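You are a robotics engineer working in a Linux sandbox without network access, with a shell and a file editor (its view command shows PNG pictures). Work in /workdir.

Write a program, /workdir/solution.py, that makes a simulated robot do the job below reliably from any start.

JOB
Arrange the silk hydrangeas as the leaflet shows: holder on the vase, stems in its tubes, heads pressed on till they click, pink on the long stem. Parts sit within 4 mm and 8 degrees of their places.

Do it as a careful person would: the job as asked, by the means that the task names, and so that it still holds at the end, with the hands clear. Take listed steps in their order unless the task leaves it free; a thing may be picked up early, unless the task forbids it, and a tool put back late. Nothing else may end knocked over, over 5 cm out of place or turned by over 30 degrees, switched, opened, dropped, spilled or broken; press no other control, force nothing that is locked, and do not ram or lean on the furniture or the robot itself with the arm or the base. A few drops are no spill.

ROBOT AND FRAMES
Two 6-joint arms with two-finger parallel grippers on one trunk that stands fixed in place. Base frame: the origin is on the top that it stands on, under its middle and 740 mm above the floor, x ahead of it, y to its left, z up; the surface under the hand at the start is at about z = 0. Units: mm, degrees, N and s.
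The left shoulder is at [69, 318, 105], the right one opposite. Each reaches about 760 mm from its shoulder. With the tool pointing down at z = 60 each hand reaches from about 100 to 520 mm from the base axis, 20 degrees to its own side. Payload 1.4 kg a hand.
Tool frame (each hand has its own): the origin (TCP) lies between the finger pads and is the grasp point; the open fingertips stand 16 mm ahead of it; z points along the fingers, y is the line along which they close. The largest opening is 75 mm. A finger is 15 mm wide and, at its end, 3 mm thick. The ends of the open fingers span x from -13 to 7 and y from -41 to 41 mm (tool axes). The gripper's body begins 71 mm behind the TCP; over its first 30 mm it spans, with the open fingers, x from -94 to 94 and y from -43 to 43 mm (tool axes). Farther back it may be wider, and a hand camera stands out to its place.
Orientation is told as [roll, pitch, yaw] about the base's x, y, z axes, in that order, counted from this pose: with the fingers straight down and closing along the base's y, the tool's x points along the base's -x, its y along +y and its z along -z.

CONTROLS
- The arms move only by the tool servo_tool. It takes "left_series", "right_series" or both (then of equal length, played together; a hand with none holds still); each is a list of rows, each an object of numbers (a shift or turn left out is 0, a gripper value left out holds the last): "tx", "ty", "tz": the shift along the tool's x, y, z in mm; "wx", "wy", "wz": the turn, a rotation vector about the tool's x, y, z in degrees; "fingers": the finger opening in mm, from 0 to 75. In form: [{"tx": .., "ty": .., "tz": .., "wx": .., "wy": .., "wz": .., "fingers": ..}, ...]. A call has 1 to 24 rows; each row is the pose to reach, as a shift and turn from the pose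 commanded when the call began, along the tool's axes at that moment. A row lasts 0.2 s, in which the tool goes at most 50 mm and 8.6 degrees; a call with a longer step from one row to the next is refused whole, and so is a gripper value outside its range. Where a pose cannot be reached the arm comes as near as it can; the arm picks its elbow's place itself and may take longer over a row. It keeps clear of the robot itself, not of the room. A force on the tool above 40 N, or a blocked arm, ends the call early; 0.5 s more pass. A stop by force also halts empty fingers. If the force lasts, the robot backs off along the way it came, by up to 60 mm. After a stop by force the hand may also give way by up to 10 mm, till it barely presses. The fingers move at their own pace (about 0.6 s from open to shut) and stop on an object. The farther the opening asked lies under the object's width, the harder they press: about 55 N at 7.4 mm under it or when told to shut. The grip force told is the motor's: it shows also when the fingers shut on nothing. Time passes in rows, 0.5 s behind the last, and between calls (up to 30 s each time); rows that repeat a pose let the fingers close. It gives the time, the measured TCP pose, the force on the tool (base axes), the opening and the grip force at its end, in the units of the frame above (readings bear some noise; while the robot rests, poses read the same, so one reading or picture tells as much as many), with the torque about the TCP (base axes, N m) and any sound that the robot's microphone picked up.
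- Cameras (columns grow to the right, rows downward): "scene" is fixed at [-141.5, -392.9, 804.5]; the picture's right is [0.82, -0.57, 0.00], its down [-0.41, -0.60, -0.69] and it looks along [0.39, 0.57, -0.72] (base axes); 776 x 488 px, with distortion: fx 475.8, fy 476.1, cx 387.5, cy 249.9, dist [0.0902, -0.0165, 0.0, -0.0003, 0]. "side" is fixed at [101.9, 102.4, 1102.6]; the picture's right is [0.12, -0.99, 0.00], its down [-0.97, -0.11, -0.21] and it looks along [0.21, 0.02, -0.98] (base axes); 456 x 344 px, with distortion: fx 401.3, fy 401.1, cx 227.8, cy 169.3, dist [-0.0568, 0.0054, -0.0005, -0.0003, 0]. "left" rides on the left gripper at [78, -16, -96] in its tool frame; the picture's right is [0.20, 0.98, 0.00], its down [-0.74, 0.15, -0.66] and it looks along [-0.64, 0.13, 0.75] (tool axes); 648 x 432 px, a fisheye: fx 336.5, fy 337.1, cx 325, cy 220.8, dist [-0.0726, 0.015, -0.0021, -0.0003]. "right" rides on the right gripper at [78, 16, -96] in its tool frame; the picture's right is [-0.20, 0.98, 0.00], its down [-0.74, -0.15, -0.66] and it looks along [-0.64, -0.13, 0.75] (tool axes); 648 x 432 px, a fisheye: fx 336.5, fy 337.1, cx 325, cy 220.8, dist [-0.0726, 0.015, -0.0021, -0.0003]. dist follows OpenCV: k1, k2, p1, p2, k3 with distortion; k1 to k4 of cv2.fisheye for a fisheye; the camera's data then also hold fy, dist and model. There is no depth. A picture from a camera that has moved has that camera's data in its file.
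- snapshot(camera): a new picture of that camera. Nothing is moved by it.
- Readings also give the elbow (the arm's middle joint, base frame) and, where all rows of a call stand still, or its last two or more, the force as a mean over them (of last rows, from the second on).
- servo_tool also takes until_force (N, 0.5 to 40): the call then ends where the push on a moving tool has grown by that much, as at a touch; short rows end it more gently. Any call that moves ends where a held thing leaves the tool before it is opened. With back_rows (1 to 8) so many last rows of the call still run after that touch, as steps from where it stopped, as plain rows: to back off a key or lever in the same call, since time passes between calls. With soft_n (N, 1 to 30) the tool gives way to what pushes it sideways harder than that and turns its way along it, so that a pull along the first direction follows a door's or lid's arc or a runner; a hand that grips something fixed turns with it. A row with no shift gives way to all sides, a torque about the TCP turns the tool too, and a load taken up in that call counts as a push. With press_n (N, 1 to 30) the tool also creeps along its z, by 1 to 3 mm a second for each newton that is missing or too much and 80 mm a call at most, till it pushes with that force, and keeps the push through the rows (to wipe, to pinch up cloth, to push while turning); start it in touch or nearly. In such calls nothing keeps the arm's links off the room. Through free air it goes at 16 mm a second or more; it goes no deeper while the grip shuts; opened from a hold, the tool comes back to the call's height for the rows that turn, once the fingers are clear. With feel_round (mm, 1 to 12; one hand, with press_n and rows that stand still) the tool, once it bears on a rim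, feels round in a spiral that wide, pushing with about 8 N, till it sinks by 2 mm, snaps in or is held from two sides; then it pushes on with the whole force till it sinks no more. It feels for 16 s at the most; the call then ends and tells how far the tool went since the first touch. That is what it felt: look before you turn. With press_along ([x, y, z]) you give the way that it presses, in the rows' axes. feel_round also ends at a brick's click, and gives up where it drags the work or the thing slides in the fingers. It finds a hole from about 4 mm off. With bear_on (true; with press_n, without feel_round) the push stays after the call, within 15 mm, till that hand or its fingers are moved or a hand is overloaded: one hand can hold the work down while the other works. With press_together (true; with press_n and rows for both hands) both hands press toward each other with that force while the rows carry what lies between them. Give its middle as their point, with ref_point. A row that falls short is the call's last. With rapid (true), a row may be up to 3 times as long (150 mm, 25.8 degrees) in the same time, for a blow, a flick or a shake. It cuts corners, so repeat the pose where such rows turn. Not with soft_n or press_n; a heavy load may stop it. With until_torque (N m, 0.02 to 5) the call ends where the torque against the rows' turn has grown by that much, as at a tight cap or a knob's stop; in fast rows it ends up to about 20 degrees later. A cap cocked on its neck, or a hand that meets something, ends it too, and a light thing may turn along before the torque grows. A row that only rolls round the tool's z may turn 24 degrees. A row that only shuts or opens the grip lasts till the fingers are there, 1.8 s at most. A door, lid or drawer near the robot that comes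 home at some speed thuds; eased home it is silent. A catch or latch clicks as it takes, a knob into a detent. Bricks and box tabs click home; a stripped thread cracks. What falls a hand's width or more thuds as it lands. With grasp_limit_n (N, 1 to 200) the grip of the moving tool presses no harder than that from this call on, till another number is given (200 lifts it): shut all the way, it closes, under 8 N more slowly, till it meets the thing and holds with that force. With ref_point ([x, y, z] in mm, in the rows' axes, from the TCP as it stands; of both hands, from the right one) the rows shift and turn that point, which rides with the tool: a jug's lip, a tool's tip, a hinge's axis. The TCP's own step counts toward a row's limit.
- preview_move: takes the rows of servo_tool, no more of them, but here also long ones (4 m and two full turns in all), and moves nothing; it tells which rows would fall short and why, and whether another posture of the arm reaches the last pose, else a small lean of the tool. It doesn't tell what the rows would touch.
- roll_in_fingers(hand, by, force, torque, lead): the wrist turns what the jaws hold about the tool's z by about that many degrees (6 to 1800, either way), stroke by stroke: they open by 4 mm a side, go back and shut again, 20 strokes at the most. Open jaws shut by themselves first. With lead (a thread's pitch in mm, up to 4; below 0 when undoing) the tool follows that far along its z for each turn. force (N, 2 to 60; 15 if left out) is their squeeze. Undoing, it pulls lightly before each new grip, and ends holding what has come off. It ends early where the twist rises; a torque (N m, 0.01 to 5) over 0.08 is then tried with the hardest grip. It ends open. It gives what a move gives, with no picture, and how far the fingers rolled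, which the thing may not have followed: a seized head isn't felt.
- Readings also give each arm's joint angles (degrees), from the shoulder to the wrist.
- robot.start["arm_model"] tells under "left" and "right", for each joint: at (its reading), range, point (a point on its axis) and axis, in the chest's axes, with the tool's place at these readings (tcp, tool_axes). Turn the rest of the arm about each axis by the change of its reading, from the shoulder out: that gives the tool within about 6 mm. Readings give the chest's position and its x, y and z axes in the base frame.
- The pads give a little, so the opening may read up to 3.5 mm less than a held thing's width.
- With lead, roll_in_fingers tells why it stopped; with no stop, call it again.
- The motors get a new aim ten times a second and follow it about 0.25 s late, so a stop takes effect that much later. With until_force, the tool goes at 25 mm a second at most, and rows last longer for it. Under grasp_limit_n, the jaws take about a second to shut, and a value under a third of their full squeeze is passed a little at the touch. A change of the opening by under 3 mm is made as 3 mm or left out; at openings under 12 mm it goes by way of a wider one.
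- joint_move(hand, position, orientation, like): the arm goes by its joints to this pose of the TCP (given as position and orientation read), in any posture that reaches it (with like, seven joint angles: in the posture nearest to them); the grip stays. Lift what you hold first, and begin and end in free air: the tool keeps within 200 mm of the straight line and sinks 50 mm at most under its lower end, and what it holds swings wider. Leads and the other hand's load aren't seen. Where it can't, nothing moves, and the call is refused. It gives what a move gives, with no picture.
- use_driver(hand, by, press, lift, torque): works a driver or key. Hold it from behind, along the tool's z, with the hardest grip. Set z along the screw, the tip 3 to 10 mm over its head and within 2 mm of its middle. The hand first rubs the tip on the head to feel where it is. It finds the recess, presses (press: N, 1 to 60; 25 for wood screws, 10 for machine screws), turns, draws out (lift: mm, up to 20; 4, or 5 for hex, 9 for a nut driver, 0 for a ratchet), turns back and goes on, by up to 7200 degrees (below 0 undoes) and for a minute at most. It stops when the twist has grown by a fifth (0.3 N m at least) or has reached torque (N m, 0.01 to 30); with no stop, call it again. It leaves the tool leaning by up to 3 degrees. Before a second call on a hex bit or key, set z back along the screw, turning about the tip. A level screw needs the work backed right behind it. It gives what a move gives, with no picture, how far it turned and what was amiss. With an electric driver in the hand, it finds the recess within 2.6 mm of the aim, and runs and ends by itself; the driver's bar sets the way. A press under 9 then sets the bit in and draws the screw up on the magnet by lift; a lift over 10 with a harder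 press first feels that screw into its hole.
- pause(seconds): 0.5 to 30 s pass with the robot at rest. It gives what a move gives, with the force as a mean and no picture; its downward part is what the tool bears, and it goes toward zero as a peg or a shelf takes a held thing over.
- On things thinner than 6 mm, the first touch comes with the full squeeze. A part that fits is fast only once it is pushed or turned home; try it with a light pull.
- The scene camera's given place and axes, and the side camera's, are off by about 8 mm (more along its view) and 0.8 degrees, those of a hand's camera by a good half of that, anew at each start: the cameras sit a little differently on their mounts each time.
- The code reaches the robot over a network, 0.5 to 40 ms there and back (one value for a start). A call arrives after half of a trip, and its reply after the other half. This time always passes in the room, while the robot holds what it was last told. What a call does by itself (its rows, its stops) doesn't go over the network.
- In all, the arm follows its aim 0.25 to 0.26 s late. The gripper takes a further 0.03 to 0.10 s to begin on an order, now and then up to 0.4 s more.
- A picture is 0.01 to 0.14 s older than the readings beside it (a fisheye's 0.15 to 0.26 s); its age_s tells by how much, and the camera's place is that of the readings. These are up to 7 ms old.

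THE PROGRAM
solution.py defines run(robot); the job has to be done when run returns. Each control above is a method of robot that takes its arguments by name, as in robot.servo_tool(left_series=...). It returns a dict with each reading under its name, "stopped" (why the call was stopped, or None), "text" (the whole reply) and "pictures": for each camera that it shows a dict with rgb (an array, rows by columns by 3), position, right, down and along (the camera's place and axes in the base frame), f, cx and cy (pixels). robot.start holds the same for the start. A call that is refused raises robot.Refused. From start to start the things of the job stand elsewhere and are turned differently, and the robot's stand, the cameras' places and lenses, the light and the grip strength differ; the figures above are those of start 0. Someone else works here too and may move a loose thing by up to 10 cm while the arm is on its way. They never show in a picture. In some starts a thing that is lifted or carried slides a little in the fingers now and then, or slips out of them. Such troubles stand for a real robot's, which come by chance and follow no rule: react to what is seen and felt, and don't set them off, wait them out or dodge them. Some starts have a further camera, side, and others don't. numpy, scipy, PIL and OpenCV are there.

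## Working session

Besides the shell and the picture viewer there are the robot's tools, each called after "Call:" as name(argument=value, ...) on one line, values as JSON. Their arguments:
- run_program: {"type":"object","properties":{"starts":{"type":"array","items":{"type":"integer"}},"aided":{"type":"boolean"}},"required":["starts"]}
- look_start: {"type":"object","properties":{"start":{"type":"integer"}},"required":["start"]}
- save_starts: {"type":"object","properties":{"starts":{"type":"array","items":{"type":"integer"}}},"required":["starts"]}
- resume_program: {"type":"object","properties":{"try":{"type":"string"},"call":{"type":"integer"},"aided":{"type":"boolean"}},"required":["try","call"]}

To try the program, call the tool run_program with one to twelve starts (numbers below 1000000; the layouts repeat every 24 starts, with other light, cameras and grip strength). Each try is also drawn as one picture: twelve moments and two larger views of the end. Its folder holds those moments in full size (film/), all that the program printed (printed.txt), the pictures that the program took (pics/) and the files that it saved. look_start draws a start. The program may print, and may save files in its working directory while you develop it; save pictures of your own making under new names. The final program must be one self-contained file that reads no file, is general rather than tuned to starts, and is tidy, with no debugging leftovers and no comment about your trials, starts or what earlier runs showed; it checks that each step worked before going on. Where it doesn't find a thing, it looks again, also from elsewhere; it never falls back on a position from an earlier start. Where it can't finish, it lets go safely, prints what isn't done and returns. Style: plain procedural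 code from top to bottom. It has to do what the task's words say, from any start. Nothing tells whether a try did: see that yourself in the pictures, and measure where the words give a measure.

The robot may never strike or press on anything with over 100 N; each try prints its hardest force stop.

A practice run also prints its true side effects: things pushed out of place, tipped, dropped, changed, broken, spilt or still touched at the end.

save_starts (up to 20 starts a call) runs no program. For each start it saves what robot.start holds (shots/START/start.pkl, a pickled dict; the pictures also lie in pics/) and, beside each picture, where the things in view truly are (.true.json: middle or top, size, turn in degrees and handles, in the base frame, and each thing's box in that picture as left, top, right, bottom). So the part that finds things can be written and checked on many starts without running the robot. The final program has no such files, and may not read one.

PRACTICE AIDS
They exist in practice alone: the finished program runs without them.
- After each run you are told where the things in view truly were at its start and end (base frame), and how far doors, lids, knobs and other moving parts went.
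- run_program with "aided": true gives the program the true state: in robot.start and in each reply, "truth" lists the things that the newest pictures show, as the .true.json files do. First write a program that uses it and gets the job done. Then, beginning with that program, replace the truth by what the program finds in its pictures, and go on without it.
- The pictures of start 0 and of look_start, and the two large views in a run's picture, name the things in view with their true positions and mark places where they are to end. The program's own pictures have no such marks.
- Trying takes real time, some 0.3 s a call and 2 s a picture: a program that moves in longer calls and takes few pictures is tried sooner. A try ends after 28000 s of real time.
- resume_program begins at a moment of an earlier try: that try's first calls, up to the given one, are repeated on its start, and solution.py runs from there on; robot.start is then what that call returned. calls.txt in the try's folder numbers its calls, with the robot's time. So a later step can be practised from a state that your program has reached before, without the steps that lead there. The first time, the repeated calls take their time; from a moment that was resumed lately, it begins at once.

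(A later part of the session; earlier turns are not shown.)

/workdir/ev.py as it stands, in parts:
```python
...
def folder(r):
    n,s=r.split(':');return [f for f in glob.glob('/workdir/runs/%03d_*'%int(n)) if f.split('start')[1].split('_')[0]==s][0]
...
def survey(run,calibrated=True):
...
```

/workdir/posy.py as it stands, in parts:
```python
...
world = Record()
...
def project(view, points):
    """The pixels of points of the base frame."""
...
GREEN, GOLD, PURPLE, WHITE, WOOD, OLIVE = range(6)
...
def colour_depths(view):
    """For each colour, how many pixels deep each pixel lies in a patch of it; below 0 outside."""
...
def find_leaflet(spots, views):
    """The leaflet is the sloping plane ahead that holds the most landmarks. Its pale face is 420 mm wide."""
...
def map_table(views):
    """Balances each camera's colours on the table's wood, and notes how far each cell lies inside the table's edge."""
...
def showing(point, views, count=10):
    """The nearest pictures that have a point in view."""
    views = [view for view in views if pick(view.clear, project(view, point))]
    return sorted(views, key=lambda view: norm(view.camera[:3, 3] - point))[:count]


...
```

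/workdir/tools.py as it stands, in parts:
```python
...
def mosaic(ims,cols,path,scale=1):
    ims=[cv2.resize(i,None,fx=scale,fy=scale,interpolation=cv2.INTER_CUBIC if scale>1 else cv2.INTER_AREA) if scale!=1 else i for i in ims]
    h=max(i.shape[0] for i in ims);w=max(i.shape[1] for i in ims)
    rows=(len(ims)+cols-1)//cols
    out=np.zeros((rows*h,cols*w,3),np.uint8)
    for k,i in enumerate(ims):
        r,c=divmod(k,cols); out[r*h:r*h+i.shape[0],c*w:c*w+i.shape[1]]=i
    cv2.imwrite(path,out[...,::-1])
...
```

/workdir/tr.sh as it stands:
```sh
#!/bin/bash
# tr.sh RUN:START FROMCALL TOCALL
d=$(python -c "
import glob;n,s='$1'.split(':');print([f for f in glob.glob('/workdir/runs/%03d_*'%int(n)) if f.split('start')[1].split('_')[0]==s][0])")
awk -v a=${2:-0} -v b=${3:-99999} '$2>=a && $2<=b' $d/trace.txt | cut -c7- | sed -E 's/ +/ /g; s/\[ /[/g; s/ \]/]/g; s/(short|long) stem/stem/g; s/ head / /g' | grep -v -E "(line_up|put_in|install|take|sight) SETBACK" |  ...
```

Call:
run_program(starts=[0,16,21,22,23,30,36,38], aided=true)

```text
start 0: the program ran to its end; ended at 2046 s after 1304 calls; force stops 0; side effects: none; picture: runs/027_start0/film.png
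truly, at the start (base frame, mm): posy vase middle [410.0, 173.0, 40.0], turned -176.0 degrees; stem holder middle [199.0, -215.0, 31.0], turned -128.0 degrees; long flower stem middle [356.0, 425.0, 38.0], turned -86.0 degrees; short flower stem middle [238.0, 459.0, 25.0], turned -97.0 degrees; short flower stem middle [234.0, 376.0, 20.0], turned -145.0 degrees; hydrangea head middle [281.0, -180.0, 56.0], turned -74.0 degrees; hydrangea head middle [361.0, -27.0, 56.0], turned -74.0 degrees; hydrangea head middle [396.0, -147.0, 56.0], turned -74.0 degrees; parts board middle [335.0, 507.0, 17.0], turned -74.0 degrees; parts board middle [320.0, -101.0, 15.0], turned -74.0 degrees
truly, at the end (base frame, mm): posy vase middle [410.0, 173.0, 40.0], turned -176.0 degrees; stem holder middle [410.0, 174.0, 97.0], turned -92.0 degrees; long flower stem middle [465.0, 172.0, 151.0], turned 2.0 degrees; short flower stem middle [388.0, 217.0, 133.0], turned 119.0 degrees; short flower stem middle [382.0, 134.0, 133.0], turned -125.0 degrees; hydrangea head middle [478.0, 172.0, 244.0], turned -70.0 degrees; hydrangea head middle [385.0, 223.0, 210.0], turned -110.0 degrees; hydrangea head middle [380.0, 127.0, 210.0], turned -53.0 degrees; parts board middle [335.0, 507.0, 17.0], turned -74.0 degrees
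truly, parts that move: hall door lever turns from 0 (shut) to 40 (open) degrees: -0 at the start, -0 to -0 on the way, -0 at the end
The posy is finished.
calls 1304 pics 188 real 3542 robot 3209 cpu 196 mem 446

start 16: the program ran to its end; ended at 1813 s after 1193 calls; force stops 0; side effects: none; picture: runs/027_start16/film.png
truly, at the start (base frame, mm): posy vase middle [331.0, 212.0, 40.0], turned 146.0 degrees; stem holder middle [268.0, -35.0, 35.0], turned -168.0 degrees; long flower stem middle [506.0, 325.0, 31.0], turned -22.0 degrees; short flower stem middle [213.0, 458.0, 21.0], turned -26.0 degrees; short flower stem middle [317.0, 330.0, 19.0], turned -41.0 degrees; hydrangea head middle [284.0, -217.0, 56.0], turned -81.0 degrees; hydrangea head middle [382.0, -74.0, 56.0], turned -81.0 degrees; hydrangea head middle [402.0, -197.0, 56.0], turned -81.0 degrees; parts board middle [332.0, -143.0, 15.0], turned -81.0 degrees; parts board middle [356.0, 485.0, 17.0], turned -94.0 degrees; leaflet middle [619.0, 211.0, 133.0], turned -92.0 degrees
truly, at the end (base frame, mm): posy vase middle [331.0, 212.0, 40.0], turned 146.0 degrees; stem holder middle [330.0, 212.0, 97.0], turned -91.0 degrees; long flower stem middle [385.0, 212.0, 151.0], turned 3.0 degrees; short flower stem middle [306.0, 170.0, 133.0], turned -117.0 degrees; short flower stem middle [308.0, 255.0, 134.0], turned 117.0 degrees; hydrangea head middle [398.0, 213.0, 244.0], turned -48.0 degrees; hydrangea head middle [303.0, 260.0, 210.0], turned 27.0 degrees; hydrangea head middle [303.0, 164.0, 210.0], turned -52.0 degrees; parts board middle [356.0, 485.0, 17.0], turned -94.0 degrees; parts board middle [332.0, -143.0, 15.0], turned -81.0 degrees
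truly, parts that move: hall door lever turns from 0 (shut) to 40 (open) degrees: -0 at the start, -0 to -0 on the way, -0 at the end
The posy is finished.
calls 1193 pics 183 real 3136 robot 2811 cpu 192 mem 449

start 21: the program ran to its end; ended at 2179 s after 1405 calls; force stops 0; side effects: none; picture: runs/027_start21/film.png
truly, at the start (base frame, mm): posy vase middle [365.0, -76.0, 40.0], turned -35.0 degrees; stem holder middle [190.0, -200.0, 27.0], turned 6.0 degrees; long flower stem middle [530.0, 112.0, 31.0], turned 11.0 degrees; short flower stem middle [172.0, 389.0, 19.0], turned 127.0 degrees; short flower stem middle [268.0, 240.0, 27.0], turned 95.0 degrees; hydrangea head middle [291.0, -354.0, 56.0], turned -91.0 degrees; hydrangea head middle [413.0, -232.0, 56.0], turned -91.0 degrees; hydrangea head middle [411.0, -357.0, 56.0], turned -91.0 degrees; parts board middle [358.0, 270.0, 17.0], turned -91.0 degrees; parts board middle [352.0, -290.0, 15.0], turned -91.0 degrees; leaflet middle [635.0, -51.0, 133.0], turned -91.0 degrees
truly, at the end (base frame, mm): posy vase middle [365.0, -76.0, 40.0], turned -35.0 degrees; stem holder middle [365.0, -76.0, 97.0], turned 28.0 degrees; long flower stem middle [419.0, -82.0, 151.0], turned -8.0 degrees; short flower stem middle [344.0, -33.0, 133.0], turned 116.0 degrees; short flower stem middle [340.0, -117.0, 133.0], turned -117.0 degrees; hydrangea head middle [433.0, -80.0, 245.0], turned 20.0 degrees; hydrangea head middle [337.0, -124.0, 210.0], turned -97.0 degrees; hydrangea head middle [339.0, -27.0, 210.0], turned -108.0 degrees; parts board middle [352.0, -290.0, 15.0], turned -91.0 degrees; parts board middle [358.0, 270.0, 17.0], turned -91.0 degrees
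Trying again: the short stem lies badly in the fingers.
The posy is finished.
calls 1405 pics 209 real 3742 robot 3352 cpu 247 mem 442

start 22: the program ran to its end; ended at 2203 s after 1470 calls; force stops 0; side effects: none; picture: runs/027_start22/film.png
truly, at the start (base frame, mm): posy vase middle [380.0, 207.0, 40.0], turned 2.0 degrees; stem holder middle [264.0, -87.0, 35.0], turned 171.0 degrees; long flower stem middle [428.0, 253.0, 14.0], turned 111.0 degrees; short flower stem middle [238.0, 598.0, 20.0], turned 92.0 degrees; short flower stem middle [213.0, 409.0, 26.0], turned -100.0 degrees; hydrangea head middle [283.0, -225.0, 56.0], turned -88.0 degrees; hydrangea head middle [399.0, -96.0, 56.0], turned -88.0 degrees; hydrangea head middle [403.0, -221.0, 56.0], turned -88.0 degrees; parts board middle [341.0, -158.0, 15.0], turned -88.0 degrees; parts board middle [334.0, 447.0, 17.0], turned -109.0 degrees; leaflet middle [628.0, 161.0, 133.0], turned -88.0 degrees
truly, at the end (base frame, mm): posy vase middle [382.0, 208.0, 40.0], turned -1.0 degrees; stem holder middle [464.0, 282.0, 30.0], turned -154.0 degrees; long flower stem middle [453.0, 371.0, 17.0], turned -120.0 degrees; short flower stem middle [421.0, 316.0, 27.0], turned 159.0 degrees; short flower stem middle [517.0, 294.0, 20.0], turned -118.0 degrees; hydrangea head middle [283.0, -225.0, 56.0], turned -88.0 degrees; hydrangea head middle [399.0, -96.0, 56.0], turned -88.0 degrees; hydrangea head middle [403.0, -221.0, 56.0], turned -88.0 degrees; parts board middle [334.0, 447.0, 17.0], turned -109.0 degrees; parts board middle [341.0, -158.0, 15.0], turned -88.0 degrees
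truly, parts that move: hall door lever turns from 0 (shut) to 40 (open) degrees: -0 at the start, -0 to -0 on the way, -0 at the end
Trying again: the short stem lies badly in the fingers.
Trying again: the short stem does not line up.
Trying again: the short stem does not line up.
Trying again: the short stem does not line up.
Trying again: the fingers missed the short stem.
Trying again: the holder is not where it should be.
Trying again: the holder is not where it should be.
Trying again: the holder is not where it should be.
Trying again: the holder is not where it should be.
Trying again: the holder is not where it should be.
Trying again: the holder is not where it should be.
Giving up: the short stem does not get into its place.
Not in place: pink head, white head, white head, short stem.
calls 1470 pics 243 real 4339 robot 3967 cpu 236 mem 437

start 23: the program ran to its end; ended at 2216 s after 1445 calls; force stops 0; side effects: none; picture: runs/027_start23/film.png
truly, at the start (base frame, mm): posy vase middle [374.0, -122.0, 40.0], turned 103.0 degrees; stem holder middle [252.0, -335.0, 35.0], turned 82.0 degrees; long flower stem middle [469.0, 227.0, 38.0], turned -7.0 degrees; short flower stem middle [287.0, 207.0, 27.0], turned 128.0 degrees; short flower stem middle [181.0, 108.0, 19.0], turned -80.0 degrees; hydrangea head middle [271.0, -468.0, 56.0], turned -93.0 degrees; hydrangea head middle [397.0, -350.0, 56.0], turned -93.0 degrees; hydrangea head middle [391.0, -474.0, 56.0], turned -93.0 degrees; parts board middle [352.0, 190.0, 17.0], turned -90.0 degrees; parts board middle [334.0, -406.0, 15.0], turned -93.0 degrees; leaflet middle [595.0, -154.0, 133.0], turned -89.0 degrees
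truly, at the end (base frame, mm): posy vase middle [423.0, -180.0, 40.0], turned 104.0 degrees; stem holder middle [423.0, -179.0, 97.0], turned 154.0 degrees; long flower stem middle [478.0, -179.0, 151.0], turned -1.0 degrees; short flower stem middle [400.0, -221.0, 133.0], turned -120.0 degrees; short flower stem middle [398.0, -139.0, 133.0], turned 123.0 degrees; hydrangea head middle [492.0, -177.0, 244.0], turned 12.0 degrees; hydrangea head middle [394.0, -133.0, 210.0], turned -136.0 degrees; hydrangea head middle [398.0, -229.0, 210.0], turned -34.0 degrees; parts board middle [334.0, -406.0, 15.0], turned -93.0 degrees; parts board middle [352.0, 190.0, 17.0], turned -90.0 degrees
Trying again: the short stem lies badly in the fingers.
The posy is finished.
calls 1445 pics 210 real 3979 robot 3623 cpu 229 mem 433

start 30: the program ran to its end; ended at 1951 s after 1298 calls; force stops 0; side effects: none; picture: runs/027_start30/film.png
truly, at the start (base frame, mm): posy vase middle [313.0, 177.0, 40.0], turned 149.0 degrees; stem holder middle [179.0, -148.0, 35.0], turned -171.0 degrees; long flower stem middle [429.0, 259.0, 31.0], turned -78.0 degrees; short flower stem middle [239.0, 403.0, 27.0], turned -99.0 degrees; short flower stem middle [287.0, 325.0, 27.0], turned 17.0 degrees; hydrangea head middle [229.0, -280.0, 56.0], turned -93.0 degrees; hydrangea head middle [355.0, -162.0, 56.0], turned -93.0 degrees; hydrangea head middle [349.0, -286.0, 56.0], turned -93.0 degrees; parts board middle [292.0, -218.0, 15.0], turned -93.0 degrees; parts board middle [306.0, 420.0, 17.0], turned -89.0 degrees; leaflet middle [575.0, 131.0, 133.0], turned -88.0 degrees
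truly, at the end (base frame, mm): posy vase middle [313.0, 177.0, 40.0], turned 149.0 degrees; stem holder middle [313.0, 178.0, 97.0], turned -91.0 degrees; long flower stem middle [368.0, 177.0, 151.0], turned 3.0 degrees; short flower stem middle [289.0, 136.0, 133.0], turned -117.0 degrees; short flower stem middle [290.0, 220.0, 133.0], turned 122.0 degrees; hydrangea head middle [381.0, 178.0, 244.0], turned -30.0 degrees; hydrangea head middle [286.0, 226.0, 210.0], turned -31.0 degrees; hydrangea head middle [285.0, 130.0, 210.0], turned -29.0 degrees; parts board middle [306.0, 420.0, 17.0], turned -89.0 degrees; parts board middle [292.0, -218.0, 15.0], turned -93.0 degrees
truly, parts that move: hall door lever turns from 0 (shut) to 40 (open) degrees: -0 at the start, -0 to -0 on the way, -0 at the end
The posy is finished.
calls 1298 pics 198 real 3563 robot 3234 cpu 199 mem 435

start 36: the program ran to its end; ended at 3885 s after 2418 calls; force stops 0; side effects: none; picture: runs/027_start36/film.png
truly, at the start (base frame, mm): posy vase middle [351.0, 186.0, 40.0], turned -24.0 degrees; stem holder middle [189.0, -191.0, 27.0], turned -8.0 degrees; long flower stem middle [360.0, 353.0, 38.0], turned -151.0 degrees; short flower stem middle [245.0, 471.0, 27.0], turned 167.0 degrees; short flower stem middle [170.0, 374.0, 20.0], turned 156.0 degrees; hydrangea head middle [302.0, -204.0, 56.0], turned -87.0 degrees; hydrangea head middle [416.0, -74.0, 56.0], turned -87.0 degrees; hydrangea head middle [422.0, -199.0, 56.0], turned -87.0 degrees; parts board middle [323.0, 442.0, 17.0], turned -89.0 degrees; parts board middle [359.0, -136.0, 15.0], turned -87.0 degrees; leaflet middle [632.0, 192.0, 133.0], turned -91.0 degrees
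truly, at the end (base frame, mm): posy vase middle [421.0, 134.0, 40.0], turned -25.0 degrees; stem holder middle [420.0, 135.0, 97.0], turned 26.0 degrees; long flower stem middle [475.0, 131.0, 151.0], turned 0.0 degrees; short flower stem middle [402.0, 179.0, 133.0], turned 112.0 degrees; short flower stem middle [391.0, 96.0, 133.0], turned -128.0 degrees; hydrangea head middle [489.0, 131.0, 244.0], turned 24.0 degrees; hydrangea head middle [389.0, 89.0, 210.0], turned -5.0 degrees; hydrangea head middle [433.0, -105.0, 44.0], turned 110.0 degrees; parts board middle [323.0, 442.0, 17.0], turned -89.0 degrees; parts board middle [359.0, -136.0, 15.0], turned -87.0 degrees
truly, parts that move: hall door lever turns from 0 (shut) to 40 (open) degrees: -0 at the start, -0 to -0 on the way, -0 at the end
Trying again: the white head is not to be seen.
Trying again: the white head is not to be seen.
Trying again: the white head is not to be seen.
Trying again: dropped on purpose.
Trying again: dropped on purpose.
Trying again: the fingers missed the white head.
Trying again: dropped on purpose.
Trying again: the white head is not to be seen.
Trying again: no grip brings the white head to its place.
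Trying again: no grip brings the white head to its place.
Trying again: no grip brings the white head to its place.
Trying again: no grip brings the white head to its place.
Trying again: no grip brings the white head to its place.
Trying again: no grip brings the white head to its place.
Trying again: no grip brings the white head to its place.
Trying again: no grip brings the white head to its place.
Trying again: no grip brings the white head to its place.
Trying again: no grip brings the white head to its place.
Trying again: no grip brings the white head to its place.
Giving up: the white head does not get into its place.
Not in place: white head.
calls 2418 pics 445 real 6610 robot 5983 cpu 481 mem 445

start 38: the program ran to its end; ended at 701 s after 448 calls; force stops 0; side effects: none; picture: runs/027_start38/film.png
truly, at the start (base frame, mm): posy vase middle [349.0, 178.0, 40.0], turned 166.0 degrees; stem holder middle [211.0, -138.0, 31.0], turned -163.0 degrees; long flower stem middle [383.0, 370.0, 38.0], turned 167.0 degrees; short flower stem middle [199.0, 307.0, 19.0], turned -81.0 degrees; short flower stem middle [271.0, 432.0, 27.0], turned -83.0 degrees; hydrangea head middle [298.0, -158.0, 56.0], turned -88.0 degrees; hydrangea head middle [413.0, -29.0, 56.0], turned -88.0 degrees; hydrangea head middle [418.0, -154.0, 56.0], turned -88.0 degrees; parts board middle [355.0, 423.0, 17.0], turned -87.0 degrees; parts board middle [356.0, -91.0, 15.0], turned -88.0 degrees; leaflet middle [625.0, 179.0, 133.0], turned -90.0 degrees
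truly, at the end (base frame, mm): posy vase middle [349.0, 178.0, 40.0], turned 166.0 degrees; stem holder middle [211.0, -138.0, 31.0], turned -163.0 degrees; long flower stem middle [383.0, 370.0, 38.0], turned 167.0 degrees; short flower stem middle [199.0, 307.0, 19.0], turned -81.0 degrees; short flower stem middle [271.0, 432.0, 27.0], turned -83.0 degrees; hydrangea head middle [298.0, -158.0, 56.0], turned -88.0 degrees; hydrangea head middle [413.0, -29.0, 56.0], turned -88.0 degrees; hydrangea head middle [418.0, -154.0, 56.0], turned -88.0 degrees; parts board middle [355.0, 423.0, 17.0], turned -87.0 degrees
truly, parts that move: hall door lever turns from 0 (shut) to 40 (open) degrees: -0 at the start, -0 to -0 on the way, -0 at the end
Trying again: the white head is not to be seen.
Trying again: the white head is not to be seen.
Giving up: the white head is not to be seen.
Not in place: holder, pink head, white head, white head, short stem, short stem, short stem.
calls 448 pics 114 real 1176 robot 976 cpu 89 mem 448
```

```bash
cd /workdir; ./tr.sh 27:38 0 300 200 | head -40; echo; ./tr.sh 27:36 0 200 200 | head -24
```

```text
 0 take_stock
 6 reset_command left 
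 12 reset_command right 
 130 search <vase 0> [..] -> 0.83 [350.4 168. 77.2] az 0 tilt 0.0 (2s)
 130 search <holder 1> [..] -> 0.46 [209. -145.8 11.] az 137 tilt 19.5 
 130 search <pink 2> [..] -> 0.69 [290.7 -166.3 20.3] az 0 tilt 0.0 (2s)
 130 search <white 3> [..] -> -9 none 
 130 search <white 4> [..] -> -9 none 
 130 search <stem 5> [..] -> 0.79 [451.5 342.3 9.1] az 165 tilt 49.1 
 130 search <stem 6> [..] -> 0.71 [198.9 352.9 2.3] az -83 tilt 48.8 (2s)
 130 search <stem 7> [..] -> 0.79 [275.3 474.9 10.] az -84 tilt 49.9 
 130 locate <white 3>
 138 search <white 3> [v135r v138r] None -> 0.25 [314.8 84. 152.2] az 61 tilt 161.8 
 147 confirm <white 3> [v141r v144r v147r] -> False (fit 0.00 cov 0.38) => [314.8 84. 152.2] az 61 tilt 161.8 moved [0. 0. 0. 0. -0. 0.] 
 153 search <white 3> [v135r v138r v150r v153r] None -> -9 none 
 159 search <white 3> [..] None -> -9 none 
 167 search <white 3> [..] None -> -9 none 
 175 search <white 3> [..] None -> 0.29 [538.4 261.6 71.2] az 124 tilt 130.7 
 186 confirm <white 3> [v178l v181l v186l] -> False (fit 0.00 cov 0.63) => [538.4 261.6 71.2] az 124 tilt 130.7 moved [0. 0. 0. -0. -0. -0.] 
 192 search <white 3> [..] None -> 0.15 [524.5 10.5 21.4] az 0 tilt 0.0 
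 200 search <white 3> [..] None -> 0.15 [503.1 2.3 14.] az 0 tilt 0.0 
 210 search <white 3> [..] None -> 0.14 [493. 84.6 7.7] az 0 tilt 0.0 
 216 search <white 3> [..] None -> 0.15 [526.7 12.8 20.1] az 0 tilt 0.0 
 226 search <white 3> [..] None -> -9 none 
 226 locate SETBACK the white is not to be seen
 228 locate <white 3>
 234 search <white 3> [v231l v234r] None -> 0.31 [415.4 -166.7 16.8] az 0 tilt 0.0 
 240 confirm <white 3> [v237r v240r] -> False (fit 0.41 cov 0.79) => [415.4 -166.7 16.8] az 0 tilt 0.0 moved [0. 0. 0. 0. 0. 0.] 
 248 search <white 3> [v231l v234r v245l v248l] None -> -9 none 
 256 search <white 3> [..] None -> 0.25 [543. 287.6 19.7] az -174 tilt 50.2 
 267 confirm <white 3> [v261l v264l v267l] -> False (fit 0.00 cov 0.59) => [543. 287.6 19.7] az -174 tilt 50.2 moved [0. -0. -0. -0. -0. -0.] 
 277 search <white 3> [..] None -> 0.18 [503.1 278.7 10.8] az 0 tilt 0.0 
 287 search <white 3> [..] None -> 0.22 [424.2 -77.2 12.1] az 25 tilt 56.7 
 297 search <white 3> [..] None -> 0.29 [453.1 -82.3 6.5] az 102 tilt 34.5 

 0 take_stock
 6 reset_command left 
 12 reset_command right 
 130 search <vase 0> [..] -> 0.78 [349.9 173.7 78.3] az 0 tilt 0.0 (2s)
 130 search <holder 1> [..] -> 0.53 [175.3 -196.8 13.] az 38 tilt 3.1 (2s)
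 130 search <pink 2> [..] -> 0.69 [288.4 -214.2 23.1] az 0 tilt 0.0 (2s)
 130 search <white 3> [..] -> 0.35 [410. -209.1 21.3] az 0 tilt 0.0 (2s)
 130 search <white 4> [..] -> 0.35 [408.6 -210.6 21.9] az 0 tilt 0.0 (2s)
 130 search <stem 5> [..] -> 0.78 [221.7 344.7 12.2] az 153 tilt 56.3 (2s)
 130 search <stem 6> [..] -> 0.78 [302.5 448.5 10.2] az 164 tilt 48.7 (2s)
 130 search <stem 7> [..] -> 0.69 [422.5 369.3 9.1] az -153 tilt 48.9 (4s)
 130 locate <white 3>
 140 search <white 3> [v135l v140l] None -> 0.13 [107.3 218.8 -8.3] az 60 tilt 84.0 
 148 search <white 3> [v135l v140l v145r v148l] None -> 0.16 [495.4 209.5 13.5] az 0 tilt 0.0 
 156 search <white 3> [..] None -> 0.23 [500.7 209.5 12.1] az 0 tilt 0.0 
 162 search <white 3> [..] None -> 0.21 [535.8 66.9 67.7] az 121 tilt 21.7 
 170 search <white 3> [..] None -> 0.21 [525.6 81.4 51.] az -178 tilt 4.9 
 176 search <white 3> [..] None -> 0.19 [536.9 113.5 40.1] az 77 tilt 4.7 
 184 search <white 3> [..] None -> 0.19 [545.7 108.3 38.] az -175 tilt 19.8 
 192 search <white 3> [..] None -> -9 none 
 200 search <white 3> [..] None -> -9 none 
```

```bash
cd /workdir; grep -n "SETBACK\|checkpoint" runs/027_start22/trace.txt | cut -c1-120
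```

```text
27:  261  173 checkpoint 1
72:  376  255 checkpoint 5
119:  531  360 checkpoint 6
209:  827  565 checkpoint 7
254:  983  662       line_up SETBACK the short stem lies badly in the fingers
256:  986  663     put_in SETBACK the short stem lies badly in the fingers
300: 1137  772       line_up SETBACK the short stem does not line up
302: 1143  778     put_in SETBACK the short stem does not line up
344: 1263  862       line_up SETBACK the short stem does not line up
346: 1268  866     put_in SETBACK the short stem does not line up
389: 1392  957       line_up SETBACK the short stem does not line up
391: 1394  958     put_in SETBACK the short stem does not line up
426: 1510 1033     take SETBACK the fingers missed the short stem
483: 1771 1194         sight SETBACK the holder is not where it should be
484: 1771 1194       line_up SETBACK the holder is not where it should be
486: 1774 1195     put_in SETBACK the holder is not where it should be
496: 1840 1237         sight SETBACK the holder is not where it should be
497: 1840 1237       line_up SETBACK the holder is not where it should be
499: 1842 1238     put_in SETBACK the holder is not where it should be
509: 1890 1272         sight SETBACK the holder is not where it should be
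510: 1890 1272       line_up SETBACK the holder is not where it should be
512: 1893 1273     put_in SETBACK the holder is not where it should be
522: 1958 1313         sight SETBACK the holder is not where it should be
523: 1958 1313       line_up SETBACK the holder is not where it should be
525: 1961 1314     put_in SETBACK the holder is not where it should be
559: 2089 1398         sight SETBACK the holder is not where it should be
560: 2089 1398       line_up SETBACK the holder is not where it should be
562: 2092 1399     put_in SETBACK the holder is not where it should be
572: 2150 1435         sight SETBACK the holder is not where it should be
573: 2150 1435       line_up SETBACK the holder is not where it should be
575: 2153 1436     put_in SETBACK the holder is not where it should be
576: 2153 1436   install SETBACK the short stem does not get into its place
```

```bash
cd /workdir; cat > t48.py <<'E'
"white masks in the survey"
import ev,posy as P,numpy as np,sys,time,tools,cv2
from posy import *
ims=[]
for spec,X in (('27:38',(415,-166,62)),('27:36',(410,-209,62))):
    run=ev.folder(spec);V,spots=ev.survey(run);find_leaflet(spots,V);map_table(V);print([a.cast for a in world.arms]);X=np.array(X)
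    for v in showing(X,V,8):
        u=project(v,X).astype(int);h=int(v.focal[0]*130/norm(X-v.camera[:3,3]))
        d=colour_depths(v);m=np.zeros_like(v.rgb);m[d[...,WHITE]>0]=(255,255,255);m[d[...,GREEN]>0]=(0,200,0);m[d[...,PURPLE]>0]=(200,0,200)
        for im in (v.rgb,m):
            im=cv2.copyMakeBorder(im,300,300,300,300,0);ims.append(cv2.resize(im[u[1]+300-h:u[1]+300+h,u[0]+300-h:u[0]+300+h],(200,200)))
tools.mosaic(ims,8,'tmp/a.png')
E
python t48.py
```

```text
[np.float32(0.004264474), np.float32(-0.15013134)]
[np.float32(-0.036694705), np.float32(-0.12182343)]
```

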